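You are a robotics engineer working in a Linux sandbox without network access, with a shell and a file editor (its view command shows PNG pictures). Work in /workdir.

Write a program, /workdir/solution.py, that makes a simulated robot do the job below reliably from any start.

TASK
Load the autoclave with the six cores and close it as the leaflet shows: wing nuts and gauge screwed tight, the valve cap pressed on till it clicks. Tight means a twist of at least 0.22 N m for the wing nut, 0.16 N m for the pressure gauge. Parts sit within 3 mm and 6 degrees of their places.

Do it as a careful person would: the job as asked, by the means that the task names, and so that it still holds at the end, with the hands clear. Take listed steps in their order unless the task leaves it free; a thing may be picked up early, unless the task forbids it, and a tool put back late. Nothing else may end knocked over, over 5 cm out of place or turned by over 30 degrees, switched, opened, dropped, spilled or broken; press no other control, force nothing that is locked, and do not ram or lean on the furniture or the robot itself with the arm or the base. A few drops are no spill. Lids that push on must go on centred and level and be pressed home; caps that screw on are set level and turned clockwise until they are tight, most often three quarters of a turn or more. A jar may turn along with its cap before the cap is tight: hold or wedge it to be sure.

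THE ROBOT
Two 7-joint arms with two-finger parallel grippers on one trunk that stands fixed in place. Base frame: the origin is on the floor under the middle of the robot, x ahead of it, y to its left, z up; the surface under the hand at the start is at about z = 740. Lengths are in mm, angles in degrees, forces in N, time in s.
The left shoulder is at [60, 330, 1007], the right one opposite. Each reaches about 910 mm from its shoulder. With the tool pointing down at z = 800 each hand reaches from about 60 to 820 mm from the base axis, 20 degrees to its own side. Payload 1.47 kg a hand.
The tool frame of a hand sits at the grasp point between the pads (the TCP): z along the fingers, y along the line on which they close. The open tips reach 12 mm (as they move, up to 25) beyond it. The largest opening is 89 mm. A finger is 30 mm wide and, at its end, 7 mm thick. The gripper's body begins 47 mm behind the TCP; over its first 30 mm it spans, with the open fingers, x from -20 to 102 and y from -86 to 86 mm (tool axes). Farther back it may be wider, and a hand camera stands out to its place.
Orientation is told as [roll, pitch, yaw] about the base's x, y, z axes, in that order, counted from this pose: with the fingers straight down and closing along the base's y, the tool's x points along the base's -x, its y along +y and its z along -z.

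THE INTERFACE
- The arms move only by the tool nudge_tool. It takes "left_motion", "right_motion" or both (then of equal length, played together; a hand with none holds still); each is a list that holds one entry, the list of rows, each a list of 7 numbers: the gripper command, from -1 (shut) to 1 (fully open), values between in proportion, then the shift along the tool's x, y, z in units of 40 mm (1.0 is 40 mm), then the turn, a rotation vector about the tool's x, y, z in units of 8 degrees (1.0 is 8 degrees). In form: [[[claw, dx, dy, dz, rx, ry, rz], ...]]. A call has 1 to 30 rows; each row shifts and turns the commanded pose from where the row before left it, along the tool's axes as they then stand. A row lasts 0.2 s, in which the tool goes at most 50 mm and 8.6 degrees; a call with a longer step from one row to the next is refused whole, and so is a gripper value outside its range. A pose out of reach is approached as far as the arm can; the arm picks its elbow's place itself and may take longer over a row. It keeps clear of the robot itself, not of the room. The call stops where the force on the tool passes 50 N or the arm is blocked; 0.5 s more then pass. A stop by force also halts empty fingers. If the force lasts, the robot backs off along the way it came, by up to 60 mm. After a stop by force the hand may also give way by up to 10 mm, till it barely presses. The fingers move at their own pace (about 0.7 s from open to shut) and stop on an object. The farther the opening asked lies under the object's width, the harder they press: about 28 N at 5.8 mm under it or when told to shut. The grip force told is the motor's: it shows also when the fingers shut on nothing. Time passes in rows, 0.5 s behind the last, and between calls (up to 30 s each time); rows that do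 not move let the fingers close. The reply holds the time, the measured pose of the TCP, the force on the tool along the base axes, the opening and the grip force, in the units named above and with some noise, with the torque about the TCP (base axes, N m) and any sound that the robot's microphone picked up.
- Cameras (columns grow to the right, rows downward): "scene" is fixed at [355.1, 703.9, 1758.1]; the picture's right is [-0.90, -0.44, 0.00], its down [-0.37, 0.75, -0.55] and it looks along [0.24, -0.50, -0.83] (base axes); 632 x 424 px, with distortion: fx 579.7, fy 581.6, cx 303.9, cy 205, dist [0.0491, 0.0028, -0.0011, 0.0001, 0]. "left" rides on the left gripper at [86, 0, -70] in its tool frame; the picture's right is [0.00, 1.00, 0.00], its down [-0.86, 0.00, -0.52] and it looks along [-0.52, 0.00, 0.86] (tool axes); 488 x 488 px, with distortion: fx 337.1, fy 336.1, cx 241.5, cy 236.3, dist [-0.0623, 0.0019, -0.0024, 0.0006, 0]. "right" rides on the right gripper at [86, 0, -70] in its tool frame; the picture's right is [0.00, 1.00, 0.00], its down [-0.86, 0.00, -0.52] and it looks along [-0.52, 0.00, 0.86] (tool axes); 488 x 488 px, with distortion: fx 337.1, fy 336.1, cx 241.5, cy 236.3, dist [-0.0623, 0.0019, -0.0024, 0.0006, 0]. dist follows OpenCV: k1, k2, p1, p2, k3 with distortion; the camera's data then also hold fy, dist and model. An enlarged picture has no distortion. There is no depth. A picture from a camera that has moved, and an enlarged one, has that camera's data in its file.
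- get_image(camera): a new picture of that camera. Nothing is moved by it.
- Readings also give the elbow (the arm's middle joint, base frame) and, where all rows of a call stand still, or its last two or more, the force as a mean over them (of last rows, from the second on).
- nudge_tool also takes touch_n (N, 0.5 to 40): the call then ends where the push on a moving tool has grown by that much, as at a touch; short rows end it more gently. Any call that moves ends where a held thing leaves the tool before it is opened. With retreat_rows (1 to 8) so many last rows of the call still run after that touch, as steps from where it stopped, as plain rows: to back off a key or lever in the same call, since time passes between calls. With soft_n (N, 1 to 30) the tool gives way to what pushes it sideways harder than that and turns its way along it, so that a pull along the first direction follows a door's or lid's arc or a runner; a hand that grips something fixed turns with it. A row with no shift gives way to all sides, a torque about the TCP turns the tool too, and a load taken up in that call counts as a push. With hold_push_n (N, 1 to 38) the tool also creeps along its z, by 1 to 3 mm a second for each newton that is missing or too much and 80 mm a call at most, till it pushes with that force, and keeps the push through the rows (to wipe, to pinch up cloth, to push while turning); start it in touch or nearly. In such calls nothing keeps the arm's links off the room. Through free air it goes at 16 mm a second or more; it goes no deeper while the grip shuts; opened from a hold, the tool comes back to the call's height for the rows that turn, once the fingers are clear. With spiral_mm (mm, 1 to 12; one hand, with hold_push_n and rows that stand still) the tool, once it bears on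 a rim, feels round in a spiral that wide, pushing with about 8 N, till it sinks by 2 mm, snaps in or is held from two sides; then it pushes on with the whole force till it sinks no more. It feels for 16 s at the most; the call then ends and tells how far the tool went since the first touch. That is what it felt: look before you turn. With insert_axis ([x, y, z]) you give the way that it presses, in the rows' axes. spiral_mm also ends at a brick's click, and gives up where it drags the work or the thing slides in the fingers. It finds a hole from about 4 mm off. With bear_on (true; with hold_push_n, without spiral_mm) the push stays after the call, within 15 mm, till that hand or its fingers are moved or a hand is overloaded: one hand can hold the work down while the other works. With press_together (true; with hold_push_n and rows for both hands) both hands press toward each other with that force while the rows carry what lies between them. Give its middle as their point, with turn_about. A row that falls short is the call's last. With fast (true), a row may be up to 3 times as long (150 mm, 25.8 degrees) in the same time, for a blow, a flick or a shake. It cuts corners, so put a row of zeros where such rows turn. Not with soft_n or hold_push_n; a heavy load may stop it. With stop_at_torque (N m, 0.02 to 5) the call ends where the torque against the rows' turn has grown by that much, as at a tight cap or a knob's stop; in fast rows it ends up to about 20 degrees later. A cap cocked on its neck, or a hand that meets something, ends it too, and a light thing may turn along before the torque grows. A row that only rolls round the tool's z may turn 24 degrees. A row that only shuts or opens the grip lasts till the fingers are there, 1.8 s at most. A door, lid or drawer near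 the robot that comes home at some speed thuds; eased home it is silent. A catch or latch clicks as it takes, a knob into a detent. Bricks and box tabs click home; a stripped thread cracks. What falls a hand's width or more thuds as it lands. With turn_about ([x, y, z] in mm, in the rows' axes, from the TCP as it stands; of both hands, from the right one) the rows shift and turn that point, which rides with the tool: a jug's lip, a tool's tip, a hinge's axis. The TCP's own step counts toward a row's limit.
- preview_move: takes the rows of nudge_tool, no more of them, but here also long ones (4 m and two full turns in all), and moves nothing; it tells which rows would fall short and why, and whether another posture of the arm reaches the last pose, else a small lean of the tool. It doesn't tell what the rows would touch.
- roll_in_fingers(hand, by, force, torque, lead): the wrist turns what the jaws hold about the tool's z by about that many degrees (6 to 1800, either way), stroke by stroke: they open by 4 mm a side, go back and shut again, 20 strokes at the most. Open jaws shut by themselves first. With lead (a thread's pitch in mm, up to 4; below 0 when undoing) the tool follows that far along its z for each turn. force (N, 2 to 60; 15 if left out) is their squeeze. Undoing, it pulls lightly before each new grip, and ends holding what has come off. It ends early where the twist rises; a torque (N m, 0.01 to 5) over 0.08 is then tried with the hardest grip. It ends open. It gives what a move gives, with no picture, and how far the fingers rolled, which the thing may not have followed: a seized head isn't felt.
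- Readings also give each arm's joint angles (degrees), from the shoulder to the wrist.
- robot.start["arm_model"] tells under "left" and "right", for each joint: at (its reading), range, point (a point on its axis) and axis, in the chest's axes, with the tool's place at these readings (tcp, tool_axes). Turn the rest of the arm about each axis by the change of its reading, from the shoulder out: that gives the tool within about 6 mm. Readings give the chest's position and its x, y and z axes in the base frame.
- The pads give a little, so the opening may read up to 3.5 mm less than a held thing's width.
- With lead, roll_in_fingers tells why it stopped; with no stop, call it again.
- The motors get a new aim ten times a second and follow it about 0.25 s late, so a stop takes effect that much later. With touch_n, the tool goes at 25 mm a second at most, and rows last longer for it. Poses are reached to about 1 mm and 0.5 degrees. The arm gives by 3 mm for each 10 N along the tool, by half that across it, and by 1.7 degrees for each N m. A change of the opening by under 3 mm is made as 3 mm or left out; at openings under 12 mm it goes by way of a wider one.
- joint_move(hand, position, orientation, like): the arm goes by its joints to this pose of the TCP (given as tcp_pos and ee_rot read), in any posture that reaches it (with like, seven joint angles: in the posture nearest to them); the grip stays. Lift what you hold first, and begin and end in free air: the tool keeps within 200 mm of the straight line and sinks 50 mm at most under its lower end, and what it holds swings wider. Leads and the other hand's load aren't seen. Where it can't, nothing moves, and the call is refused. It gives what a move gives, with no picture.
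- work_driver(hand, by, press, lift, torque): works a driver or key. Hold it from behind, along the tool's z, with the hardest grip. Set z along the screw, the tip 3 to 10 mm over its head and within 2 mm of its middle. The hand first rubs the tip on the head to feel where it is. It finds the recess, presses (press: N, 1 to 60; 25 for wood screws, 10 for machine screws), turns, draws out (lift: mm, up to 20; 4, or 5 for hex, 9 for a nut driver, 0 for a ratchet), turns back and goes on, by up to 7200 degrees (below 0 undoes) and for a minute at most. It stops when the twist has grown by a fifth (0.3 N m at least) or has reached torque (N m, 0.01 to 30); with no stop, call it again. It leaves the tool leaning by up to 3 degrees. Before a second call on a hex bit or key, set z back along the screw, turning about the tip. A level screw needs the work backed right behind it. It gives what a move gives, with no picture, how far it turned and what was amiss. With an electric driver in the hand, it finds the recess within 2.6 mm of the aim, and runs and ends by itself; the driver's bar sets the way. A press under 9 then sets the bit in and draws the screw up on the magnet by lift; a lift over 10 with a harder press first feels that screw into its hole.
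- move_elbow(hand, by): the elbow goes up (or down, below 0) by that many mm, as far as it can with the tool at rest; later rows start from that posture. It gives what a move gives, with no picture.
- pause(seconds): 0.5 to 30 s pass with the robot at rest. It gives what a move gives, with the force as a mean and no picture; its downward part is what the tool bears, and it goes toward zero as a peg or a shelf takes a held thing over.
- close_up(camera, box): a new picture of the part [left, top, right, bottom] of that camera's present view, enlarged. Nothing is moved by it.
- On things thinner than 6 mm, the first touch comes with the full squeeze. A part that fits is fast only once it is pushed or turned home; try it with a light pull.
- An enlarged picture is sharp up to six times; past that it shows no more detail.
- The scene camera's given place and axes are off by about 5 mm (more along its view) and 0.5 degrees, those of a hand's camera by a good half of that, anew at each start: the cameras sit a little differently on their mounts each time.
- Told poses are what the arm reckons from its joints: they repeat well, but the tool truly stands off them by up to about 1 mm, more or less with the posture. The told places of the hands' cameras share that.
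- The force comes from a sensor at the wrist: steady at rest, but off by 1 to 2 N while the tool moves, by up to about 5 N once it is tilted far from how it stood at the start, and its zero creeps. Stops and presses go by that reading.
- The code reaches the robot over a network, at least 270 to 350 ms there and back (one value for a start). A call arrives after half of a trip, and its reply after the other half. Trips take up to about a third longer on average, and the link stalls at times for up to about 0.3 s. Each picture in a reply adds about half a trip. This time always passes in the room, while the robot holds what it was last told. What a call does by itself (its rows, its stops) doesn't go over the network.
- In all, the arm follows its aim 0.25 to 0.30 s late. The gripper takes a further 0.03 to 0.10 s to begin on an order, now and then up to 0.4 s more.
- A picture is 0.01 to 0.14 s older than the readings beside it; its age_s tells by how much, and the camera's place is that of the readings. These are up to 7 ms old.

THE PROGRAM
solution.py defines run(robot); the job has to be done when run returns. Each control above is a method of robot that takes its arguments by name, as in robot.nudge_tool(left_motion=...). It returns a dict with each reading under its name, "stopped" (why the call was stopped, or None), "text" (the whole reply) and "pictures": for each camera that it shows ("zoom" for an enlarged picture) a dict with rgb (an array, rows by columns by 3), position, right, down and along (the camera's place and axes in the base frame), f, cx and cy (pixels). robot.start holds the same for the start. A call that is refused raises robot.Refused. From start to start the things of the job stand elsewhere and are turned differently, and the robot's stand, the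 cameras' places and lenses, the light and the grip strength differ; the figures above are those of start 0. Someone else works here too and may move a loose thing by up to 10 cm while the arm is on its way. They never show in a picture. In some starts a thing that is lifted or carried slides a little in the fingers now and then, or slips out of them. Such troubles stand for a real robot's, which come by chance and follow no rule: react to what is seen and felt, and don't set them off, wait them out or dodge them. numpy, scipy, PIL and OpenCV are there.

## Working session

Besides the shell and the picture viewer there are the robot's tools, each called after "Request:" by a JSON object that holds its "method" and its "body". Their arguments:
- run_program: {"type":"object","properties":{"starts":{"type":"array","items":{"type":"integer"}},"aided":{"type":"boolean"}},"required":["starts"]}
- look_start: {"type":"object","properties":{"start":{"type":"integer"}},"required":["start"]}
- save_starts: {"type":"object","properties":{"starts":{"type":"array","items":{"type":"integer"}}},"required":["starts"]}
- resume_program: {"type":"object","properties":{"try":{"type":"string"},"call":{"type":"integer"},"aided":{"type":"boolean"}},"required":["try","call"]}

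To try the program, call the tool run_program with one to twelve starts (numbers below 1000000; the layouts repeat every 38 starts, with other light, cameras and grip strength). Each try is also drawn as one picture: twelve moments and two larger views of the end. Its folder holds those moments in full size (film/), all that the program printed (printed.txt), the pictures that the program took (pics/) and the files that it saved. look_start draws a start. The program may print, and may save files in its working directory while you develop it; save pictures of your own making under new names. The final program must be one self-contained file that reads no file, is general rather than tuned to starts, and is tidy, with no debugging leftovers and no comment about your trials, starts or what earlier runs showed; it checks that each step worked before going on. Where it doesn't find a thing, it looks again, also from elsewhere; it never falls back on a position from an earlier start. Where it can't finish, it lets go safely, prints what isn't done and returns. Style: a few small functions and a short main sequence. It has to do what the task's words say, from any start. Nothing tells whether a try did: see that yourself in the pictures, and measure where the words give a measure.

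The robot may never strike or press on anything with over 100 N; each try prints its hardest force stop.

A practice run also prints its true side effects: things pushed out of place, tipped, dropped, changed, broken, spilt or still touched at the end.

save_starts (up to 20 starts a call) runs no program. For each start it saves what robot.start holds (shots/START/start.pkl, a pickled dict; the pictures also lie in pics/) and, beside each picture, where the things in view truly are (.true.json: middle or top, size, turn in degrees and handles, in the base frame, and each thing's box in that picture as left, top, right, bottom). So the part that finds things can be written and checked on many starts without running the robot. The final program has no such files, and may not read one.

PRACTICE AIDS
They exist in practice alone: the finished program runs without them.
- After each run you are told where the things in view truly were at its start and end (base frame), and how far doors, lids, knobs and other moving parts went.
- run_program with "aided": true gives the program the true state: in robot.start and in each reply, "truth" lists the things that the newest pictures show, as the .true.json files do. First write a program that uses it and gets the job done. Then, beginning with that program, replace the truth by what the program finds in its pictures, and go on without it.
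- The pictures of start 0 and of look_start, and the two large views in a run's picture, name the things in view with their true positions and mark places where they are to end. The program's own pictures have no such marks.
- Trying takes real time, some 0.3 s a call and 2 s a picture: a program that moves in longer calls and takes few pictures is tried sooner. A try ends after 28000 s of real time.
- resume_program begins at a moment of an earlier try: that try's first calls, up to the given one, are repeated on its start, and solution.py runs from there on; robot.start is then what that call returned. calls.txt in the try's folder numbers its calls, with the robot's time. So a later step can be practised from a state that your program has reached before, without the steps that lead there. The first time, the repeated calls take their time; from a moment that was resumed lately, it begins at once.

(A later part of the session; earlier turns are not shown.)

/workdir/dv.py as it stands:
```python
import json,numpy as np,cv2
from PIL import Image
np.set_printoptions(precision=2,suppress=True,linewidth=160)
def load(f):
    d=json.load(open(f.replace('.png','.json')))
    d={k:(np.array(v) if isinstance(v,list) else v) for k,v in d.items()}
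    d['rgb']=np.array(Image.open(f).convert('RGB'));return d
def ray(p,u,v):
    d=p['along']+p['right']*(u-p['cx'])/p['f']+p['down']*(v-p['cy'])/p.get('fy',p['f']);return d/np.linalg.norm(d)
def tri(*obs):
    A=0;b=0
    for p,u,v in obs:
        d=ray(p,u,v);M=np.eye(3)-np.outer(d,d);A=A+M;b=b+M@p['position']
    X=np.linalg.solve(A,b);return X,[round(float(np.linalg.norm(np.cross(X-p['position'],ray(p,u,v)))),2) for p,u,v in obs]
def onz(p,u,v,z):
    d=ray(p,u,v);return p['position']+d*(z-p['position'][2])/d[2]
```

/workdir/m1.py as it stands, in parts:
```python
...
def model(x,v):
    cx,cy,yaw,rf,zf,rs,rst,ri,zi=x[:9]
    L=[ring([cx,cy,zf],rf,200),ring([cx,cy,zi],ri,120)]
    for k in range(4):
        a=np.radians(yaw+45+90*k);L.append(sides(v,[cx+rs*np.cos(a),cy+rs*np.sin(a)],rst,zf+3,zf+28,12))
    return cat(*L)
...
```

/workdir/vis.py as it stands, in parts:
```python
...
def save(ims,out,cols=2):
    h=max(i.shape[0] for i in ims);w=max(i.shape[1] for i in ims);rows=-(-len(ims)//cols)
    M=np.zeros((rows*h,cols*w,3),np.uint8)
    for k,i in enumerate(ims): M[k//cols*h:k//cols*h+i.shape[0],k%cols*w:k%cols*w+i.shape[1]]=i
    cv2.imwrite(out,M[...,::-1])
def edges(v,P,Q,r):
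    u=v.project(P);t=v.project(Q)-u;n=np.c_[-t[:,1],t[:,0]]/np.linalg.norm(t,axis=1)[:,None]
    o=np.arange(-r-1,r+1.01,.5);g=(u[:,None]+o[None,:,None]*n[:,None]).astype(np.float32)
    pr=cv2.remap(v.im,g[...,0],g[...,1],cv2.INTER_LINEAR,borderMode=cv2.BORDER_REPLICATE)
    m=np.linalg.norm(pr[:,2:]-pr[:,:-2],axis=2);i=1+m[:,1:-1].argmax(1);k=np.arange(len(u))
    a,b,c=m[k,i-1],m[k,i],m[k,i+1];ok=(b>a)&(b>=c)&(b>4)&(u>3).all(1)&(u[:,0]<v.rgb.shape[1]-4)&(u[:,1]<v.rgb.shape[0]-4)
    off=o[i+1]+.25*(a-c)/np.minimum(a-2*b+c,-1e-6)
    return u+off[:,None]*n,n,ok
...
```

View /workdir/v/a.png

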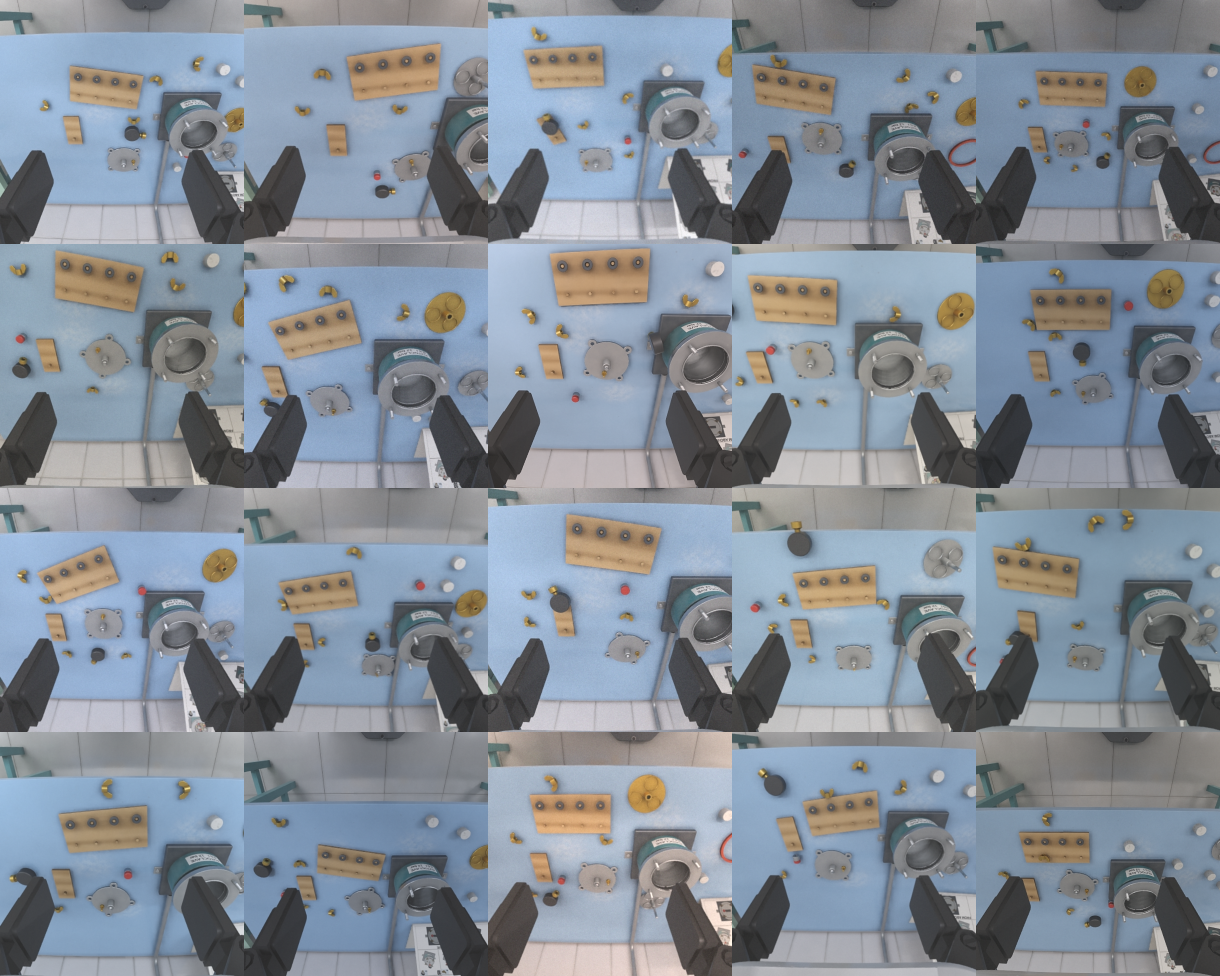

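```bash
cd /workdir
cat > src/a_head.py <<'EOF'
"""Loads the bench autoclave and closes it, in the order of its leaflet."""
from itertools import product

import cv2
import numpy as np
from scipy.spatial.transform import Rotation

UP = np.array([0.0, 0.0, 1.0])
TABLE = 740.0


class Trouble(Exception):
    """A step went wrong in a way that another attempt may mend."""


# ---------------------------------------------------------------- poses (4 x 4 matrices, mm and degrees)

def turn(vector):
    return Rotation.from_rotvec(np.asarray(vector, float), degrees=True).as_matrix()


def pose(at=(0, 0, 0), axes=np.eye(3)):
    matrix = np.eye(4)
    matrix[:3, :3], matrix[:3, 3] = axes, at
    return matrix


def spin(degrees):
    return pose(axes=turn([0, 0, degrees]))


def raised(frame, by):
    return pose([0, 0, by]) @ frame


def inverse(frame):
    return pose(-frame[:3, :3].T @ frame[:3, 3], frame[:3, :3].T)


def apply(frame, points):
    return np.asarray(points, float) @ frame[:3, :3].T + frame[:3, 3]


def heading(vector):
    return np.degrees(np.arctan2(vector[1], vector[0]))


def polar(radius, degrees, z=0.0):
    angle = np.radians(degrees)
    return np.stack(np.broadcast_arrays(radius * np.cos(angle), radius * np.sin(angle), z), -1)


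def wrap(degrees, period=360):
    return (degrees + period / 2) % period - period / 2


def slant(frame):
    """Angle between the frame's z axis and the upright."""
    return np.degrees(np.arccos(np.clip(frame[2, 2], -1, 1)))


def apart(a, b):
    """Distance in plan between two frames."""
    return np.linalg.norm(a[:2, 3] - b[:2, 3])


def pointing(yaw, tilt=0.0):
    """Tool axes with the fingers down; a positive tilt lifts the camera's side."""
    return turn([0, 0, yaw]) @ turn([0, tilt, 0]) @ np.diag([-1.0, 1.0, -1.0])

EOF
cat > src/b_arm.py <<'EOF'

# ---------------------------------------------------------------- arms

def tip_reach(width):
    """How far the finger tips stand beyond the TCP at this opening."""
    return np.sqrt(55 ** 2 - ((width - 17) / 2) ** 2) - 30.4


class Arm:
    def __init__(self, robot, name):
        self.robot, self.name = robot, name
        self.model = {key: np.array(value, float) for key, value in robot.start["arm_model"][name].items()}
        self.chest = np.array(robot.start["chest position"])
        self.shoulder = self.chest + self.model["point"][0]
        self.opening, self.mount = 89.0, np.eye(4)
        self.read(robot.start)

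    def read(self, reply):
        angles = Rotation.from_euler("xyz", reply[self.name + "_ee_rot"], degrees=True)
        self.pose = pose(reply[self.name + "_tcp_pos"], angles.as_matrix() @ pointing(0))
        self.width = reply[self.name + "_gripper_width"]
        self.force = np.array(reply.get(self.name + "_mean force", reply[self.name + "_force"]))
        self.torque = np.array(reply[self.name + "_torque"])
        self.joints = np.array(reply[self.name + "_joint angles"])
        self.stopped, self.text = reply["stopped"], reply["text"]

    def forward(self, joints):
        """Joint axes, joint places, tool axes and TCP for a batch of postures."""
        m, count = self.model, len(joints)
        rot, shift, axes, points = np.tile(np.eye(3), (count, 1, 1)), np.tile(self.chest, (count, 1)), [], []
        for j in range(7):
            axes.append(rot @ m["axis"][j])
            points.append(rot @ m["point"][j] + shift)
            rot = rot @ turn(np.outer(joints[:, j] - m["at"][j], m["axis"][j]))
            shift = points[-1] - rot @ m["point"][j]
        return np.stack(axes, 1), np.stack(points, 1), rot @ m["tool_axes"].T, rot @ m["tcp"] + shift

    def solve(self, frames, seed=None):
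        """Elbow-up postures for a batch of tool poses, and how comfortable they are (below 0: out of reach)."""
        frames = np.reshape(frames, (-1, 4, 4))
        side, (low, high) = np.sign(self.model["axis"][0, 2]), self.model["range"].T
        bearing = heading((frames[:, :3, 3] - 200 * frames[:, :3, 2] - self.shoulder).T)
        yaw = heading(frames[:, :3, 1].T) - 90
        joints = np.tile([0.0, 20, 0, 100, 0, 60, 0], (len(frames), 1))
        joints[:, 0], joints[:, 6] = side * bearing, side * wrap(180 - yaw + bearing)
        if seed is not None:
            joints[:] = seed
        weight = np.array([1, 1, 0.15, 1, 1, 1, 1.0])
        for _ in range(30):
            axes, points, rot, tcp = self.forward(joints)
            miss = np.hstack([frames[:, :3, 3] - tcp,
                              300 * Rotation.from_matrix(frames[:, :3, :3] @ rot.transpose(0, 2, 1)).as_rotvec()])
            jac = np.concatenate([np.cross(axes, tcp[:, None] - points), 300 * axes], 2) * weight[:, None]
            step = jac @ np.linalg.solve(jac.transpose(0, 2, 1) @ jac + 60 * np.eye(6), miss[..., None])
            step = np.degrees(step[..., 0]) * weight
            joints = np.clip(joints + step / np.maximum(1, np.abs(step).max(1, keepdims=True) / 20), low, high)
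        ease = np.column_stack([np.minimum(joints - low, high - joints) - [15, 10, 15, 5, 30, 10, 25],
                                2.5 * (joints[:, 3] - 32), 60 - np.abs(joints[:, 2])]).min(1)
        return joints, np.where(np.linalg.norm(miss, axis=1) < 1.5, ease, -99)

    def travel(self, frame):
        """A free move by the joints."""
        angles = Rotation.from_matrix(frame[:3, :3] @ pointing(0)).as_euler("xyz", degrees=True)
        self.read(self.robot.joint_move(hand=self.name, position=frame[:3, 3].tolist(), orientation=angles.tolist(),
                                        like=self.solve(frame)[0][0].tolist()))

    def rows(self, frames, step, twist):
        here, rows = self.pose, []
        for frame in frames:
            change = Rotation.from_matrix(here[:3, :3].T @ frame[:3, :3]).as_rotvec(degrees=True)
            way = here[:3, :3].T @ (frame[:3, 3] - here[:3, 3])
            count = max(1, int(np.ceil(max(np.linalg.norm(way) / step, np.linalg.norm(change) / twist))))
            rows += [[*(turn(-change * i / count) @ way / count / 40), *(change / count / 8)] for i in range(count)]
            here = frame
        return rows

    def play(self, rows, **options):
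        rows = [[float(x) for x in (self.opening / 44.5 - 1, *row)] for row in rows]
        for first in range(0, len(rows), 30):
            self.read(self.robot.nudge_tool(**{self.name + "_motion": [rows[first:first + 30]]}, **options))
            if self.stopped:
                break

    def move(self, *frames, step=40, twist=8, **options):
        """Straight moves through the given poses."""
        self.play(self.rows(frames, step, twist), **options)

    def rest(self, rows=2):
        self.play([np.zeros(6)] * rows)

    def grip(self, opening):
        self.opening = float(np.clip(opening, 0, 89))
        self.rest(1)

EOF
cat > src/c_view.py <<'EOF'

# ---------------------------------------------------------------- pictures

CAMERA = pose([86, 0, -70], np.array([[0, 1, 0], [-0.857, 0, -0.515], [-0.515, 0, 0.857]]).T)


class View:
    """An undistorted picture with its camera."""

    def __init__(self, picture, mount=np.eye(4)):
        u, _, v = np.linalg.svd(np.column_stack([picture["right"], picture["down"], picture["along"]]))
        self.told = pose(picture["position"], u @ v)
        self.camera = self.told @ mount
        self.focal, self.centre = picture["f"], np.array([picture["cx"], picture["cy"]])
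        self.rgb = cv2.GaussianBlur(picture["rgb"].astype(np.float32), (0, 0), 0.8)

    def project(self, points):
        local = (np.asarray(points, float) - self.camera[:3, 3]) @ self.camera[:3, :3]
        return self.centre + self.focal * local[..., :2] / np.maximum(local[..., 2:], 1)

    def on_level(self, pixel, z):
        ray = self.camera[:3, :3] @ np.append((np.asarray(pixel) - self.centre) / self.focal, 1)
        return self.camera[:3, 3] + ray * (z - self.camera[2, 3]) / ray[2]


def snap(arm, point=None, radius=None):
    """A picture from the hand's camera, enlarged round a point if one is given."""
    box = [0, 0, 488, 488]
    if point is not None:
        x, y, depth = apply(inverse(arm.pose @ CAMERA @ arm.mount), point)
        half = np.clip(337 * radius / depth, 41, 243)
        u, v = np.clip([241.5 + 337 * x / depth, 236.3 + 337 * y / depth], half, 487 - half)
        box = [int(edge) for edge in (u - half, v - half, u + half, v + half)]
    return View(arm.robot.close_up(camera=arm.name, box=box)["pictures"]["zoom"], arm.mount)


def viewpoint(arm, point, distance, wrist, lean):
    """The tool pose that centres the point in the camera, leaning away from the shoulder by so many degrees."""
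    bearing = heading(point - arm.shoulder)
    axes = turn(polar(lean, bearing - 90)) @ pointing(bearing + wrist)
    return pose(point - axes @ apply(CAMERA, [0, 0, distance]), axes)

EOF
cat > src/x_dev.py <<'EOF'

LOG=open('log.txt','w')
np.set_printoptions(precision=2,suppress=True,linewidth=200)
def log(*a): print(*a,file=LOG,flush=True)
def desc(T):
    return f"[{T[0,3]:.2f} {T[1,3]:.2f} {T[2,3]:.2f} | z {T[:3,2].round(3)} yaw {heading(T[:3,1])-90:.1f}]"
def show(a,t=''):
    log(t,a.name,desc(a.pose),'w',a.width,'F',a.force,'T',a.torque,'q',a.joints.round(),a.stopped,[l for l in a.text.split('\n') if not l.startswith(('left_','right_','chest','left joints','right joints'))])
EOF
cat > src/x1.py <<'EOF'
def run(robot):
    L=Arm(robot,'left');R=Arm(robot,'right')
    park={a:pose([330,np.sign(a.shoulder[1])*480,1020],pointing(180+np.sign(a.shoulder[1])*30)) for a in (L,R)}
    for a in (L,R): a.travel(park[a]);show(a)
    P=np.array([547,59,840.])
    for a in (L,R):
        for d,w,l in [(250,70,12),(300,180,12),(220,180,40),(250,290,12),(230,120,0),(230,240,0)]:
            T=viewpoint(a,P,d,w,l);q,e=a.solve(T);log(desc(T),q.round(),e)
            if e[0]<0: continue
            a.travel(T);show(a);snap(a,P,120)
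        snap(a)
        if a is R:
            for i in range(5):
                a.move(pose([.3,0,0])@a.pose);show(a)
            T=a.pose.copy()
            for i in range(3):
                a.move(raised(T,30));show(a);a.move(T);show(a)
        a.travel(park[a])
EOF
cat > mk.sh <<'EOF'
#!/bin/bash
# mk.sh exp : core + dev helpers + experiment
cd /workdir; cat src/[a-w]_*.py src/x_dev.py src/$1.py > solution.py; cat src/[a-w]_*.py > core.py; python3 -m py_compile solution.py
EOF
chmod +x mk.sh; ./mk.sh x1; python3 - <<'EOF'
from core import *
import pickle,time
class Rb: start=pickle.load(open('shots/0/start.pkl','rb'))
a=Arm(Rb,'right');print(a.forward(a.joints[None])[2:],a.pose)
t=time.time();q,e=a.solve([pose([d+60,-330,890],pointing(180)) for d in (500,690,700,705,710,715)]);print(q.round(),e,time.time()-t)
EOF
```

```text
(array([[[-9.99999838e-01,  9.57048024e-04,  2.42252452e-04],
        [ 9.57110857e-04,  9.99999753e-01,  2.59351837e-04],
        [-2.42004180e-04,  2.59303616e-04, -1.00000002e+00]]]), array([[ 362.19703272, -149.61365417, 1132.45753834]])) [[-1.000e+00  0.000e+00  0.000e+00  3.625e+02]
 [ 0.000e+00  1.000e+00  0.000e+00 -1.491e+02]
 [ 0.000e+00  0.000e+00 -1.000e+00  1.132e+03]
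 [ 0.000e+00  0.000e+00  0.000e+00  1.000e+00]]
[[  0.  11.   0. 117.   0.  52.   0.]
 [  0.  52.  -0.  52.  -0.  76.   0.]
 [  0.  56.  -0.  44.  -0.  79.   0.]
 [  0.  59.  -0.  39.  -0.  81.   0.]
 [  0.  64.  -0.  31.  -0.  85.   0.]
 [  0.  66.  -0.  27.   0.  87.   0.]] [ 58.91418198  50.37742566  31.24628252  18.0201501   -2.46643852
 -99.        ] 0.0075168609619140625
```

Request:
{"method": "run_program", "body": {"starts": [0], "aided": true}}

```text
start 0: the program ran to its end; ended at 70 s after 41 calls; force stops 0; side effects: none; picture: runs/010_start0/film.png
truly, at the start (base frame, mm): lower carrier middle [702.0, 234.0, 779.0], turned 91.0 degrees; core shelf middle [563.0, 230.0, 754.0], turned -80.0 degrees; concrete core middle [428.0, 194.0, 752.0], turned -5.0 degrees; concrete core middle [394.0, 127.0, 752.0], turned 60.0 degrees; concrete core middle [764.0, 63.0, 752.0], turned -125.0 degrees; concrete core middle [496.0, 324.0, 752.0], turned 135.0 degrees; concrete core middle [356.0, 270.0, 752.0], turned 90.0 degrees; concrete core middle [487.0, 398.0, 752.0], turned -171.0 degrees; red seal middle [672.0, 415.0, 744.0], turned -92.0 degrees; autoclave lid middle [734.0, -139.0, 760.0], turned 88.0 degrees; thick washer middle [435.0, -113.0, 757.0], turned -98.0 degrees; thick washer middle [428.0, -163.0, 757.0], turned -98.0 degrees; thick washer middle [421.0, -212.0, 757.0], turned -98.0 degrees; thick washer middle [413.0, -262.0, 757.0], turned -98.0 degrees; wing nut middle [382.0, 57.0, 748.0], turned 174.0 degrees; wing nut middle [426.0, -48.0, 748.0], turned 67.0 degrees
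truly, at the end (base frame, mm): lower carrier middle [702.0, 234.0, 779.0], turned 91.0 degrees; core shelf middle [563.0, 230.0, 754.0], turned -80.0 degrees; concrete core middle [428.0, 194.0, 752.0], turned -5.0 degrees; concrete core middle [394.0, 127.0, 752.0], turned 60.0 degrees; concrete core middle [764.0, 63.0, 752.0], turned -125.0 degrees; concrete core middle [496.0, 324.0, 752.0], turned 135.0 degrees; concrete core middle [356.0, 270.0, 752.0], turned 90.0 degrees; concrete core middle [487.0, 398.0, 752.0], turned -171.0 degrees; red seal middle [672.0, 415.0, 744.0], turned -92.0 degrees; autoclave lid middle [734.0, -139.0, 760.0], turned 88.0 degrees; thick washer middle [435.0, -113.0, 757.0], turned -98.0 degrees; thick washer middle [428.0, -163.0, 757.0], turned -98.0 degrees; thick washer middle [421.0, -212.0, 757.0], turned -98.0 degrees; thick washer middle [413.0, -262.0, 757.0], turned -98.0 degrees; wing nut middle [382.0, 57.0, 748.0], turned 174.0 degrees; wing nut middle [426.0, -48.0, 748.0], turned 67.0 degrees
```

```bash
cd /workdir; d=$(ls -d runs/* | tail -1); echo $d; cut -c1-210 $d/log.txt; ls $d/pics/*zoom.png | xargs -n1 basename | tr '\n' ' '; cat $(ls $d/pics/*zoom.json | tail -1)
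```

```text
runs/010_start0
 left [329.80 480.20 1019.90 | z [ 0. -0. -1.] yaw -150.0] w 88.8 F [0.2 0.  0.1] T [0.01 0.02 0.01] q [-28. -33.  -1. 138.  -0.  75.   1.] None ['clock: 3.7']
 right [329.80 -479.90 1019.80 | z [-0.  0. -1.] yaw -210.0] w 88.8 F [-0.4 -0.1  0.1] T [ 0.02 -0.04  0.01] q [-28. -34.  -1. 138.  -0.  75.   1.] None ['clock: 7.5']
[488.77 45.42 978.06 | z [ 0.18 -0.1  -0.98] yaw 40.5] [[  34.   -0.   -0.  119.   -1.   49. -104.]] [45.59]
 left [488.90 44.70 978.70 | z [ 0.18 -0.1  -0.98] yaw 40.5] w 88.8 F [0.  0.2 0.1] T [-0.05  0.02 -0.01] q [  28.   -0.    6.  119.   -1.   49. -104.] None ['clock: 10.6']
[571.56 45.34 1037.25 | z [ 0.18 -0.1  -0.98] yaw -209.1] [[29. 11.  0. 95.  0. 62. -0.]] [60.]
 left [571.70 45.70 1037.40 | z [ 0.18 -0.1  -0.98] yaw -209.1] w 88.8 F [-0.5  0.   0. ] T [-0.02 -0.06  0.01] q [28. 11.  1. 95. -0. 62.  0.] None ['clock: 14.1']
[498.69 85.87 948.36 | z [ 0.56 -0.31 -0.77] yaw -209.1] [[ 29.  -9.  -0. 149.   0.  -1.   0.]] [26.74]
 left [497.90 86.00 948.30 | z [ 0.56 -0.31 -0.77] yaw -209.1] w 88.8 F [0.  0.1 0.1] T [-0.01  0.01 -0.01] q [ 28.  -9.   1. 149.   1.  -1.  -1.] None ['clock: 16.8']
[527.82 115.64 978.06 | z [ 0.18 -0.1  -0.98] yaw -98.7] [[ 24.  -0.   0. 119.   1.  49. 104.]] [45.59]
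 left [527.80 115.40 978.10 | z [ 0.18 -0.1  -0.98] yaw -98.6] w 88.8 F [-0.3  0.   0.1] T [ 0.   -0.04  0.01] q [ 21.  -0.   4. 119.   2.  49. 104.] None ['clock: 20.3']
[547.52 26.55 967.11 | z [ 0.  0. -1.] yaw -269.1] [[ 32.  20.   0.  91.   0.  69. -57.]] [60.]
 left [547.80 26.50 967.00 | z [-0. -0. -1.] yaw -269.2] w 88.8 F [ 0.  -0.1  0.1] T [0.01 0.   0.  ] q [ 29.  20.   4.  91.  -1.  69. -57.] None ['clock: 24.9']
[574.84 75.67 967.11 | z [ 0.  0. -1.] yaw -149.1] [[26. 20.  0. 91.  0. 69. 57.]] [60.]
 left [574.20 75.70 966.70 | z [ 0.  0. -1.] yaw -149.0] w 88.8 F [-0.1  0.3  0.1] T [-0.05 -0.02  0.01] q [27. 20. -0. 91.  0. 69. 57.] None ['clock: 28.6']
[537.47 -0.03 978.06 | z [ 0.16  0.13 -0.98] yaw -251.8] [[ 34.  12.   0. 104.   1.  52. 105.]] [44.85]
 right [537.10 0.20 978.10 | z [ 0.16  0.13 -0.98] yaw -251.7] w 88.8 F [ 0.1 -0.3  0.1] T [0.04 0.02 0.01] q [ 33.  12.   2. 104.   0.  52. 106.] None ['clock: 35.6']
[568.96 76.54 1037.25 | z [ 0.16  0.13 -0.98] yaw -141.4] [[39. 26. -0. 74. -0. 68. -0.]] [60.]
 right [569.10 76.90 1037.30 | z [ 0.16  0.13 -0.98] yaw -141.5] w 88.8 F [-0.5 -0.7 -0.2] T [ 0.1  -0.07  0.01] q [38. 26.  1. 74. -0. 68.  0.] None ['clock: 39.1']
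[503.81 24.50 948.36 | z [ 0.5   0.4  -0.77] yaw -141.4] [[ 39.   3.   0. 136.   0.   1.  -0.]] [40.03]
 right [503.90 24.30 948.80 | z [ 0.5   0.4  -0.77] yaw -141.4] w 88.8 F [-0.1 -0.1  0. ] T [ 0.02  0.01 -0.01] q [ 38.   3.   1. 136.  -1.   1.   1.] None ['clock: 41.9']
[487.32 62.74 978.06 | z [ 0.16  0.13 -0.98] yaw -31.0] [[  43.   12.   -0.  104.   -1.   52. -105.]] [44.84]
 right [487.40 62.50 978.40 | z [ 0.16  0.13 -0.98] yaw -30.7] w 88.8 F [ 0.  -0.5 -0.1] T [0.07 0.   0.01] q [  40.   12.    3.  103.   -2.   53. -105.] None ['clock: 45.4']
[577.22 47.17 967.11 | z [ 0.  0. -1.] yaw -201.4] [[36. 36. -0. 67. -0. 77. 57.]] [60.]
 right [577.50 47.40 967.20 | z [ 0.  0. -1.] yaw -201.7] w 88.8 F [ 0.2 -0.2  0.1] T [0.03 0.03 0.  ] q [36. 36. -1. 67.  0. 77. 58.] None ['clock: 50.0']
[542.14 91.08 967.11 | z [ 0.  0. -1.] yaw -81.4] [[ 41.  36.  -0.  67.  -0.  77. -57.]] [60.]
 right [542.30 91.00 967.00 | z [ 0.  0. -1.] yaw -81.3] w 88.8 F [ 0.4 -0.3 -0.1] T [0.04 0.05 0.  ] q [ 40.  36.   2.  67.  -1.  77. -57.] None ['clock: 53.7']
 right [542.10 91.50 967.10 | z [ 0.  0. -1.] yaw -81.4] w 88.8 F [-0.1 -0.5 -0.1] T [ 0.09 -0.03  0.  ] q [ 40.  36.   2.  67.  -1.  77. -57.] None ['clock: 55.6']
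 right [542.10 91.50 967.10 | z [ 0.  0. -1.] yaw -81.4] w 88.8 F [-0.1 -0.5  0.2] T [ 0.07 -0.01  0.  ] q [ 40.  36.   2.  67.  -1.  77. -57.] None ['clock: 56.6']
 right [543.40 91.00 967.00 | z [ 0.  0. -1.] yaw -81.4] w 88.8 F [-0.3 -0.6  0.2] T [ 0.09 -0.04  0.  ] q [ 40.  36.   2.  67.  -1.  77. -57.] None ['clock: 57.7']
 right [543.30 91.10 967.10 | z [ 0.  0. -1.] yaw -81.4] w 88.8 F [-0.1 -0.6  0.1] T [ 0.09 -0.02  0.  ] q [ 40.  36.   2.  67.  -1.  77. -57.] None ['clock: 58.7']
 right [543.30 91.10 967.10 | z [ 0.  0. -1.] yaw -81.4] w 88.8 F [-0.2 -0.6  0.1] T [ 0.09 -0.03  0.01] q [ 40.  36.   2.  67.  -1.  77. -57.] None ['clock: 59.8']
 right [544.10 91.30 996.20 | z [-0. -0. -1.] yaw -81.4] w 88.8 F [ 0.  -0.7 -0.2] T [0.1 0.  0. ] q [ 40.  36.   2.  61.  -1.  82. -57.] None ['clock: 60.8']
 right [542.50 90.90 967.00 | z [-0. -0. -1.] yaw -81.4] w 88.8 F [ 0.  -0.4 -0.2] T [0.06 0.   0.  ] q [ 40.  36.   2.  67.  -1.  77. -57.] None ['clock: 62.0']
 right [543.80 91.00 996.20 | z [-0. -0. -1.] yaw -81.4] w 88.8 F [-0.4 -0.7 -0.9] T [ 0.08 -0.05  0.01] q [ 40.  36.   2.  61.  -1.  83. -57.] None ['clock: 63.0']
 right [544.10 91.60 969.50 | z [ 0.01  0.   -1.  ] yaw -81.4] w 88.8 F [ 0.1 -0.6 -0.2] T [0.09 0.01 0.  ] q [ 40.  36.   2.  67.  -2.  77. -57.] None ['clock: 64.8']
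 right [542.70 90.80 995.90 | z [ 0. -0. -1.] yaw -81.4] w 88.8 F [ 0.3 -0.2 -0.4] T [0.03 0.04 0.  ] q [ 40.  36.   3.  62.  -2.  82. -57.] None ['clock: 65.8']
 right [542.90 90.90 968.40 | z [-0.01  0.   -1.  ] yaw -81.4] w 88.8 F [-0.1 -0.5 -0.4] T [ 0.07 -0.01  0.01] q [ 39.  36.   3.  67.  -1.  78. -57.] None ['clock: 67.0']
005_zoom.png 008_zoom.png 010_zoom.png 013_zoom.png 015_zoom.png 018_zoom.png 019_zoom.png 023_zoom.png 025_zoom.png 028_zoom.png 030_zoom.png 033_zoom.png 035_zoom.png 036_zoom.png {"position": [529.4, 176.6, 1037.2], "right": [0.9886, 0.1504, -0.0029], "down": [0.1302, -0.846, 0.5171], "along": [0.0753, -0.5115, -0.8559], "f": 309.8, "cx": 241.7, "cy": 233.3, "age_s": 0.032}
```

```bash
cd /workdir; cat > src/x1.py <<'EOF'
def run(robot):
    a=Arm(robot,'right')
    C=pose([590,10,960],pointing(200));a.travel(C)
    def err(t):
        d=a.pose[:3,3]-C[:3,3];w=Rotation.from_matrix(a.pose[:3,:3]@C[:3,:3].T).as_rotvec(degrees=True)
        log(t,d,w,a.text.split('\n')[0])
    def go(d,t,step=40,rest=0,**k):
        nonlocal C
        N=pose(d)@C;a.pose=C;rows=a.rows([N],step,8)+[np.zeros(6)]*rest;C=N;a.play(rows,**k);err(t)
    err('travel')
    for i in range(2): a.read(robot.pause(seconds=.5));err('pause')
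    for d in ([0,0,30],[0,0,-30],[20,0,0],[0,20,0]):
        go(d,f'fast {d}')
        for i in range(2): a.read(robot.pause(seconds=.5));err('  pause')
    for d in ([0,0,30],[0,0,-30],[-20,0,0],[0,-20,0]):
        go(d,f'slow {d}',5)
        a.read(robot.pause(seconds=.5));err('  pause')
    for d in ([.5,0,0],)*4+([0,.5,0],)*4+([-1,0,0],)*3+([0,-1,0],)*3+([0,0,-1],)*6+([2,0,0],[-2,0,0],[0,2,0],[0,-2,0]):
        go(d,f'step {d}',rest=2)
    for d in ([0,0,-5],)*4+([0,0,5],)*3:
        go(d,f'touch {d}',2,touch_n=5)
EOF
./mk.sh x1
```

```text
(no output)
```

Request:
{"method": "run_program", "body": {"starts": [0], "aided": true}}

```text
start 0: the program ran to its end; ended at 80 s after 54 calls; force stops 0; side effects: none; picture: runs/011_start0/film.png
truly, at the start (base frame, mm): lower carrier middle [702.0, 234.0, 779.0], turned 91.0 degrees; core shelf middle [563.0, 230.0, 754.0], turned -80.0 degrees; concrete core middle [428.0, 194.0, 752.0], turned -5.0 degrees; concrete core middle [394.0, 127.0, 752.0], turned 60.0 degrees; concrete core middle [764.0, 63.0, 752.0], turned -125.0 degrees; concrete core middle [496.0, 324.0, 752.0], turned 135.0 degrees; concrete core middle [356.0, 270.0, 752.0], turned 90.0 degrees; concrete core middle [487.0, 398.0, 752.0], turned -171.0 degrees; red seal middle [672.0, 415.0, 744.0], turned -92.0 degrees; autoclave lid middle [734.0, -139.0, 760.0], turned 88.0 degrees; thick washer middle [435.0, -113.0, 757.0], turned -98.0 degrees; thick washer middle [428.0, -163.0, 757.0], turned -98.0 degrees; thick washer middle [421.0, -212.0, 757.0], turned -98.0 degrees; thick washer middle [413.0, -262.0, 757.0], turned -98.0 degrees; wing nut middle [382.0, 57.0, 748.0], turned 174.0 degrees; wing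 nut middle [426.0, -48.0, 748.0], turned 67.0 degrees
truly, at the end (base frame, mm): lower carrier middle [702.0, 234.0, 779.0], turned 91.0 degrees; core shelf middle [563.0, 230.0, 754.0], turned -80.0 degrees; concrete core middle [428.0, 194.0, 752.0], turned -5.0 degrees; concrete core middle [394.0, 127.0, 752.0], turned 60.0 degrees; concrete core middle [764.0, 63.0, 752.0], turned -125.0 degrees; concrete core middle [496.0, 324.0, 752.0], turned 135.0 degrees; concrete core middle [356.0, 270.0, 752.0], turned 90.0 degrees; concrete core middle [487.0, 398.0, 752.0], turned -171.0 degrees; red seal middle [672.0, 415.0, 744.0], turned -92.0 degrees; autoclave lid middle [734.0, -139.0, 760.0], turned 88.0 degrees; thick washer middle [435.0, -113.0, 757.0], turned -98.0 degrees; thick washer middle [428.0, -163.0, 757.0], turned -98.0 degrees; thick washer middle [421.0, -212.0, 757.0], turned -98.0 degrees; wing nut middle [382.0, 57.0, 748.0], turned 174.0 degrees; wing nut middle [426.0, -48.0, 748.0], turned 67.0 degrees; wing nut middle [505.0, -378.0, 748.0], turned -30.0 degrees
```

```bash
cd /workdir; d=$(ls -d runs/* | tail -1); echo $d; cut -c1-210 $d/log.txt
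```

```text
runs/011_start0
travel [ 0.2 -0.3 -0.5] [ 0.03 -0.09 -0.1 ] clock: 4.0
pause [ 0.2 -0.3 -0.4] [ 0.03 -0.09  0.  ] clock: 5.3
pause [ 0.2 -0.3 -0.4] [ 0.03 -0.09  0.  ] clock: 6.6
fast [0, 0, 30] [ 0.2 -0.4  0.1] [ 0.07 -0.19  0.  ] clock: 7.8
  pause [ 0.1 -0.5 -0.4] [ 0.03 -0.09  0.  ] clock: 9.0
  pause [ 0.1 -0.5 -0.4] [ 0.03 -0.09  0.  ] clock: 10.3
fast [0, 0, -30] [ 0.  -0.4  0.5] [ 0.03 -0.09  0.  ] clock: 12.1
  pause [ 0.  -0.4  0.5] [ 0.03 -0.09  0.  ] clock: 13.4
  pause [ 0.  -0.4  0.5] [ 0.03 -0.09  0.  ] clock: 14.7
fast [20, 0, 0] [-0.3 -0.3  0.3] [ 0.03 -0.09  0.  ] clock: 15.9
  pause [-0.2 -0.2  0.6] [ 0.03 -0.09  0.  ] clock: 17.2
  pause [-0.2 -0.1  0.7] [ 0.03 -0.09  0.  ] clock: 18.5
fast [0, 20, 0] [ 1.  -0.7  0.4] [ 0.07 -0.19 -0.1 ] clock: 19.5
  pause [0.3 0.3 0.6] [ 0.03 -0.09  0.  ] clock: 20.8
  pause [0.3 0.3 0.6] [ 0.03 -0.09  0.  ] clock: 22.1
slow [0, 0, 30] [0.4 0.2 0.6] [ 0.03 -0.09  0.  ] clock: 24.3
  pause [0.5 0.2 0.9] [ 0.03 -0.09  0.  ] clock: 25.6
slow [0, 0, -30] [ 0.1  0.  -0.2] [ 0.03 -0.09  0.  ] clock: 28.6
  pause [ 0.   0.  -0.2] [ 0.03 -0.09  0.  ] clock: 29.9
slow [-20, 0, 0] [0.1 0.2 0.4] [ 0.07 -0.19  0.  ] clock: 31.5
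  pause [0.4 0.  0.2] [ 0.03 -0.09  0.  ] clock: 32.8
slow [0, -20, 0] [ 0.1 -0.2 -0.3] [ 0.03 -0.09  0.  ] clock: 34.6
  pause [ 0.2 -0.1 -0.3] [ 0.03 -0.09  0.  ] clock: 35.9
step [0.5, 0, 0] [-0.3 -0.1 -0.3] [ 0.03 -0.09  0.  ] clock: 37.3
step [0.5, 0, 0] [ 0.   0.5 -0.4] [ 0.03 -0.09  0.  ] clock: 38.7
step [0.5, 0, 0] [-0.2 -0.7 -0.3] [ 0.03 -0.09  0.  ] clock: 40.1
step [0.5, 0, 0] [ 0.   0.  -0.3] [ 0.03 -0.09  0.  ] clock: 41.6
step [0, 0.5, 0] [ 0.  -0.5 -0.3] [ 0.03 -0.09  0.  ] clock: 43.0
step [0, 0.5, 0] [-0.1  0.  -0.2] [ 0.03 -0.09  0.  ] clock: 44.4
step [0, 0.5, 0] [ 0.6 -0.1 -0.2] [ 0.03 -0.09  0.  ] clock: 45.8
step [0, 0.5, 0] [ 0.2  0.2 -0.2] [ 0.03 -0.09  0.  ] clock: 47.3
step [-1, 0, 0] [ 0.3 -0.1 -0.1] [ 0.03 -0.09  0.  ] clock: 48.7
step [-1, 0, 0] [-0.2  0.4 -0.1] [ 0.03 -0.09  0.  ] clock: 50.1
step [-1, 0, 0] [ 0.1  0.  -0.3] [ 0.03 -0.09  0.  ] clock: 51.5
step [0, -1, 0] [ 0.5  0.  -0.2] [ 0.03 -0.09  0.  ] clock: 53.0
step [0, -1, 0] [ 1.1  0.1 -0.1] [ 0.03 -0.09  0.  ] clock: 54.4
step [0, -1, 0] [ 0.   0.5 -0.2] [ 0.03 -0.09  0.  ] clock: 55.8
step [0, 0, -1] [ 0.6 -0.3 -0.2] [ 0.03 -0.09  0.  ] clock: 57.3
step [0, 0, -1] [ 0.4 -0.3 -0.2] [ 0.03 -0.09  0.  ] clock: 58.7
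step [0, 0, -1] [ 0.2 -0.3 -0.2] [ 0.03 -0.09  0.  ] clock: 60.1
step [0, 0, -1] [ 0.5 -0.3 -0.2] [ 0.03 -0.09  0.  ] clock: 61.5
step [0, 0, -1] [ 0.4 -0.3 -0.4] [ 0.03 -0.09  0.  ] clock: 63.0
step [0, 0, -1] [ 0.3 -0.3 -0.5] [ 0.03 -0.09  0.  ] clock: 64.4
step [2, 0, 0] [-0.2  0.3  0.1] [ 0.03 -0.09  0.  ] clock: 66.0
step [-2, 0, 0] [ 0.9 -0.2  0.2] [ 0.03 -0.09  0.  ] clock: 67.4
step [0, 2, 0] [ 0.  -0.2 -0.1] [ 0.03 -0.09  0.  ] clock: 68.8
step [0, -2, 0] [ 1.  -0.3 -0.2] [ 0.03 -0.09  0.  ] clock: 70.2
touch [0, 0, -5] [ 0.8 -0.2  0. ] [ 0.03 -0.09  0.  ] clock: 71.6
touch [0, 0, -5] [ 1.   0.1 -0.5] [ 0.03 -0.09  0.  ] clock: 73.2
touch [0, 0, -5] [ 0.6 -0.2 -0.2] [ 0.03 -0.09  0.  ] clock: 74.6
touch [0, 0, -5] [ 0.5 -0.1 -0.6] [ 0.03 -0.09  0.  ] clock: 76.0
touch [0, 0, 5] [ 0.3 -0.2  0.2] [ 0.03 -0.09  0.  ] clock: 77.5
touch [0, 0, 5] [ 0.5 -0.4  0. ] [ 0.07 -0.19  0.  ] clock: 78.9
touch [0, 0, 5] [ 0.4 -0.5  0.1] [ 0.03 -0.09  0.  ] clock: 80.3
```

```bash
cd /workdir
cat > src/d_fit.py <<'EOF'

# ---------------------------------------------------------------- shapes, and fitting them to pictures

def circle(radius, z, at=(0, 0), count=48):
    return polar(radius, np.arange(count) * 360 / count, z) + [at[0], at[1], 0]


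def lathe(*profile, at=(0, 0), count=48):
    return np.vstack([circle(radius, z, at, count) for radius, z in profile])


def block(xs, ys, zs):
    return np.array(list(product(xs, ys, zs)), float)


class Shape:
    """Convex solids, given by their corners, and closed lines that show on them."""

    def __init__(self, solids, rims=()):
        self.solids, self.rims = list(solids), list(rims)
        self.faces = [np.unique(ConvexHull(solid).equations.round(4), axis=0) for solid in self.solids]
        self.corners = np.vstack(self.solids)
        self.middle = (self.corners.min(0) + self.corners.max(0)) / 2
        self.radius = np.linalg.norm(self.corners - self.middle, axis=1).max()

    def hides(self, eye, points, margin):
        hidden = np.zeros(len(points), bool)
        for faces in self.faces:
            near = faces[:, :3] @ eye + faces[:, 3] - margin
            far = points @ faces[:, :3].T + faces[:, 3] - margin
            cut = near / np.where(np.abs(near - far) < 1e-9, 1e-9, near - far)
            enters = np.where((near > 0) & (far <= 0), cut, 0).max(1)
            leaves = np.where((near <= 0) & (far > 0), cut, 1).min(1)
            hidden |= ~((near > 0) & (far > 0)).any(1) & (enters < leaves)
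        return hidden

    def outline(self, view, frame):
        """Visible edge points in the shape's own axes, and the edges' normals in the picture."""
        loops = [solid[cv2.convexHull(view.project(apply(frame, solid)).astype(np.float32), returnPoints=False)[:, 0]]
                 for solid in self.solids] + self.rims
        points, normals = [], []
        for loop in loops:
            loop = np.vstack([loop, loop[:1]])
            steps = np.diff(view.project(apply(frame, loop)), axis=0)
            lengths = np.linalg.norm(steps, axis=1) + 1e-9
            run = np.append(0, np.cumsum(lengths))
            marks = np.arange(2, run[-1], max(4, run[-1] / 250))
            index = np.searchsorted(run, marks) - 1
            points.append(loop[index] + np.diff(loop, axis=0)[index] * ((marks - run[index]) / lengths[index])[:, None])
            normals.append(steps[index, ::-1] * [1, -1] / lengths[index, None])
        points, normals = np.vstack(points), np.vstack(normals)
        placed = apply(frame, points)
        pixels = view.project(placed)
        shown = ((pixels > 3) & (pixels < np.array(view.rgb.shape[1::-1]) - 4)).all(1)
        for shape, where, margin in [(self, frame, -0.15)] + [(*blocker, 0.8) for blocker in view.blockers]:
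            back = inverse(where)
            shown &= ~shape.hides(apply(back, view.camera[:3, 3]), apply(back, placed), margin)
        return points[shown], normals[shown]


def nearest_edges(image, pixels, normals, reach):
    """Offset along each normal of the best edge within reach, and whether there is one."""
    offsets = np.arange(-np.ceil(reach) - 1, np.ceil(reach) + 1.1, 0.5)
    grid = (pixels[:, None] + offsets[:, None] * normals[:, None]).astype(np.float32)
    profile = cv2.remap(image, grid[..., 0], grid[..., 1], cv2.INTER_LINEAR, borderMode=cv2.BORDER_REPLICATE)
    slope = np.linalg.norm(np.atleast_3d(profile[:, 2:] - profile[:, :-2]), axis=2)
    before, here, after = slope[:, :-2], slope[:, 1:-1], slope[:, 2:]
    peaks = here * (here > before) * (here >= after) * (here > 2.5) * np.exp(-(offsets[2:-2] / reach) ** 2)
    best = np.arange(len(pixels)), peaks.argmax(1)
    bend = np.minimum(before[best] - 2 * here[best] + after[best], -1e-6)
    return offsets[2:-2][best[1]] + 0.25 * (before[best] - after[best]) / bend, peaks[best] > 0


def nudged(frame, change, centre=np.zeros(3)):
    """The frame shifted, and turned about one of its points, along the base axes."""
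    point = apply(frame, centre)
    return pose(point + change[:3], turn(change[3:6])) @ pose(-point) @ frame


def fit(views, shape, frame, spread, reach=3.0, channel="rgb", arm=None):
    """Moves the shape onto the edges in the views; with an arm, that hand's camera mount is fitted too.

    Spread is how far the pose may be off (x, y, z and turns about them), reach how far edges are sought, in mm.
    Returns the pose and the share of the outline that lies on edges.
    """
    spread = np.array(list(spread) + [3, 3, 3, 0.3, 0.3, 0.3] * (arm is not None), float)
    change, share = np.zeros(len(spread)), 0.0

    def place(values):
        if arm:
            arm.mount = pose(values[6:9], turn(values[9:]))
            for view in views:
                view.camera = view.told @ arm.mount
        return nudged(frame, values, shape.middle)

    for scope in np.geomspace(reach, 0.3, 9):
        where, found, total = place(change), [], 0
        for view in views:
            points, normals = shape.outline(view, where)
            total += len(points)
            if len(points):
                scale = view.scale(apply(where, shape.middle))
                pixels = view.project(apply(where, points))
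                offset, seen = nearest_edges(getattr(view, channel), pixels, normals, max(2, scope * scale))
                goal = (pixels * normals).sum(1) + offset
                found.append((view, points[seen], normals[seen], goal[seen], max(0.7, 0.12 * scale, scope * scale / 3)))
        if total < 20:
            return frame, 0.0

        def misses(values):
            where = place(values)
            return np.concatenate([((view.project(apply(where, points)) * normals).sum(1) - goal) / width
                                   for view, points, normals, goal, width in found])

        miss = misses(change)
        slopes = np.column_stack([(misses(change + step) - miss) / 0.01 for step in 0.01 * np.eye(len(change))])
        for _ in range(3):
            weighted = slopes.T * (0.25 / (1 + miss ** 2))
            step = np.linalg.solve(weighted @ slopes + np.diag(spread ** -2), -weighted @ miss - change / spread ** 2)
            change, miss = change + step, miss + slopes @ step
        share = np.sum(np.abs(miss) < 1.5) / total
    return place(change), share

EOF
sed -i 's/^from scipy.spatial.transform/from scipy.spatial import ConvexHull\nfrom scipy.spatial.transform/' src/a_head.py
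python3 - <<'EOF'
s=open('/workdir/src/c_view.py').read()
s=s.replace('''(0, 0), 0.8)

''','''(0, 0), 0.8)
        self.blockers = []

    def scale(self, point):
        """Pixels to the mm at this point."""
        return self.focal / max(20, (point - self.camera[:3, 3]) @ self.camera[:3, 2])

''',1)
open('/workdir/src/c_view.py','w').write(s)
EOF
cat > dvo.py <<'EOF'
from core import *
import glob,pickle,json
from dv import load
from vis import save
np.set_printoptions(precision=2,suppress=True,linewidth=180)
def V(run,i,mount=np.eye(4)):
    f=glob.glob(f'runs/{run:03d}_*/pics/{i:03d}_*.png')[0];v=View(load(f),mount);v.raw=load(f)['rgb'];return v
def draw(v,*sf,k=1):
    im=cv2.resize(getattr(v,'raw',v.rgb).astype(np.uint8),None,fx=k,fy=k,interpolation=cv2.INTER_CUBIC)
    for s,f in sf:
        for u in v.project(apply(f,s.outline(v,f)[0])):
            cv2.circle(im,tuple(np.round(((u+.5)*k-.5)*16).astype(int).tolist()),9,(0,255,0),-1,cv2.LINE_AA,4)
    return im
def desc(T): return f"[{T[0,3]:.2f} {T[1,3]:.2f} {T[2,3]:.2f} yaw {heading(T[:3,0]):.2f} slant {slant(T):.2f}]"
def vec(T): return np.r_[T[:3,3],Rotation.from_matrix(T[:3,:3]).as_rotvec(degrees=True)]
class Fake: mount=np.eye(4)
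EOF
./mk.sh x1; cat > m3.py <<'EOF'
from dvo import *
import time
def pot(rf=78,rs=66,ri=48.2,zi=3,rst=3.8):
    return Shape([lathe((rf,-12),(rf,-.5),(rf-.5,0),count=96)]+[lathe((rst,0),(rst,31),(2.6,33),at=polar(rs,45+90*k),count=16) for k in range(4)],[circle(rf-.25,-.2,count=96),circle(ri,zi,count=96)])
M={}
for name,ids in (('left',(5,8,10,13,15,18)),('right',(23,25,28,30,33,35))):
    W=[V(10,i) for i in ids];a=Fake();t=time.time()
    T,sh=fit(W,pot(),pose([547,59,840]),[5,5,1,.1,.1,2],5,arm=a);print(name,desc(T),sh,vec(a.mount),time.time()-t);M[name]=a.mount
    for v in W:
        T1,s1=fit([v],pot(),T,[3,3,3,.3,.3,2],1.5);print('   ',vec(T1)-vec(T),round(s1,2))
    for sub in ((0,1,2,3),(1,2,4,5),(0,1,3)):
        b=Fake();T2,sh=fit([V(10,ids[i]) for i in sub],pot(),pose([547,59,840]),[5,5,1,.1,.1,2],5,arm=b);print(sub,desc(T2),vec(b.mount))
pickle.dump(M,open('v/M0.pkl','wb'))
save([draw(v,(pot(),T)) for v in W[:4]],'v/a.png')
EOF
python3 m3.py
```

```text
left [547.49 59.32 838.67 yaw 0.24 slant 0.27] 0.8864734299516909 [-1.06 -0.18 -1.57  0.11  0.14  0.01] 0.20415139198303223
    [-0.03  0.02 -0.25  0.04 -0.07 -0.15] 0.88
    [ 0.13  0.03 -0.56  0.05  0.34  0.04] 0.84
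    [ 0.06  0.16 -0.11 -0.12 -0.08  0.03] 0.93
    [-0.03 -0.27 -0.44 -0.22 -0.03  0.06] 0.93
    [-0.06  0.04  0.03  0.28 -0.08 -0.04] 0.91
    [ 0.12 -0.08  0.16 -0.08  0.22  0.03] 0.89
(0, 1, 2, 3) [547.39 59.37 838.77 yaw 0.17 slant 0.12] [-0.68 -0.25 -1.89  0.08  0.07  0.06]
(1, 2, 4, 5) [547.60 59.34 838.74 yaw 0.31 slant 0.25] [-1.11 -0.29 -1.53  0.1   0.14 -0.06]
(0, 1, 3) [547.20 59.40 839.65 yaw 0.26 slant 0.13] [-1.39  0.48 -2.77  0.13  0.21 -0.05]
right [547.81 59.72 840.74 yaw 0.25 slant 0.12] 0.8967938216709572 [ 2.68  1.03  4.34  0.36 -0.1   0.  ] 0.20080161094665527
    [ 0.11  0.02 -0.29  0.19 -0.1  -0.02] 0.93
    [ 0.06 -0.1  -0.37  0.    0.32 -0.11] 0.85
    [-0.05 -0.02 -0.13  0.19 -0.11 -0.05] 0.94
    [-0.05  0.   -0.16  0.02 -0.09  0.08] 0.89
    [-0.13  0.07 -0.03  0.02  0.29 -0.06] 0.88
    [ 0.21 -0.07 -0.18 -0.27  0.02 -0.02] 0.91
(0, 1, 2, 3) [547.85 59.72 840.46 yaw 0.15 slant 0.10] [ 2.83  1.35  4.47  0.44 -0.13  0.11]
(1, 2, 4, 5) [547.85 59.85 840.85 yaw 0.30 slant 0.19] [ 2.71  0.94  4.22  0.36 -0.13 -0.08]
(0, 1, 3) [547.91 59.74 840.34 yaw 0.18 slant 0.09] [ 2.65  1.59  4.45  0.5  -0.09  0.09]
```

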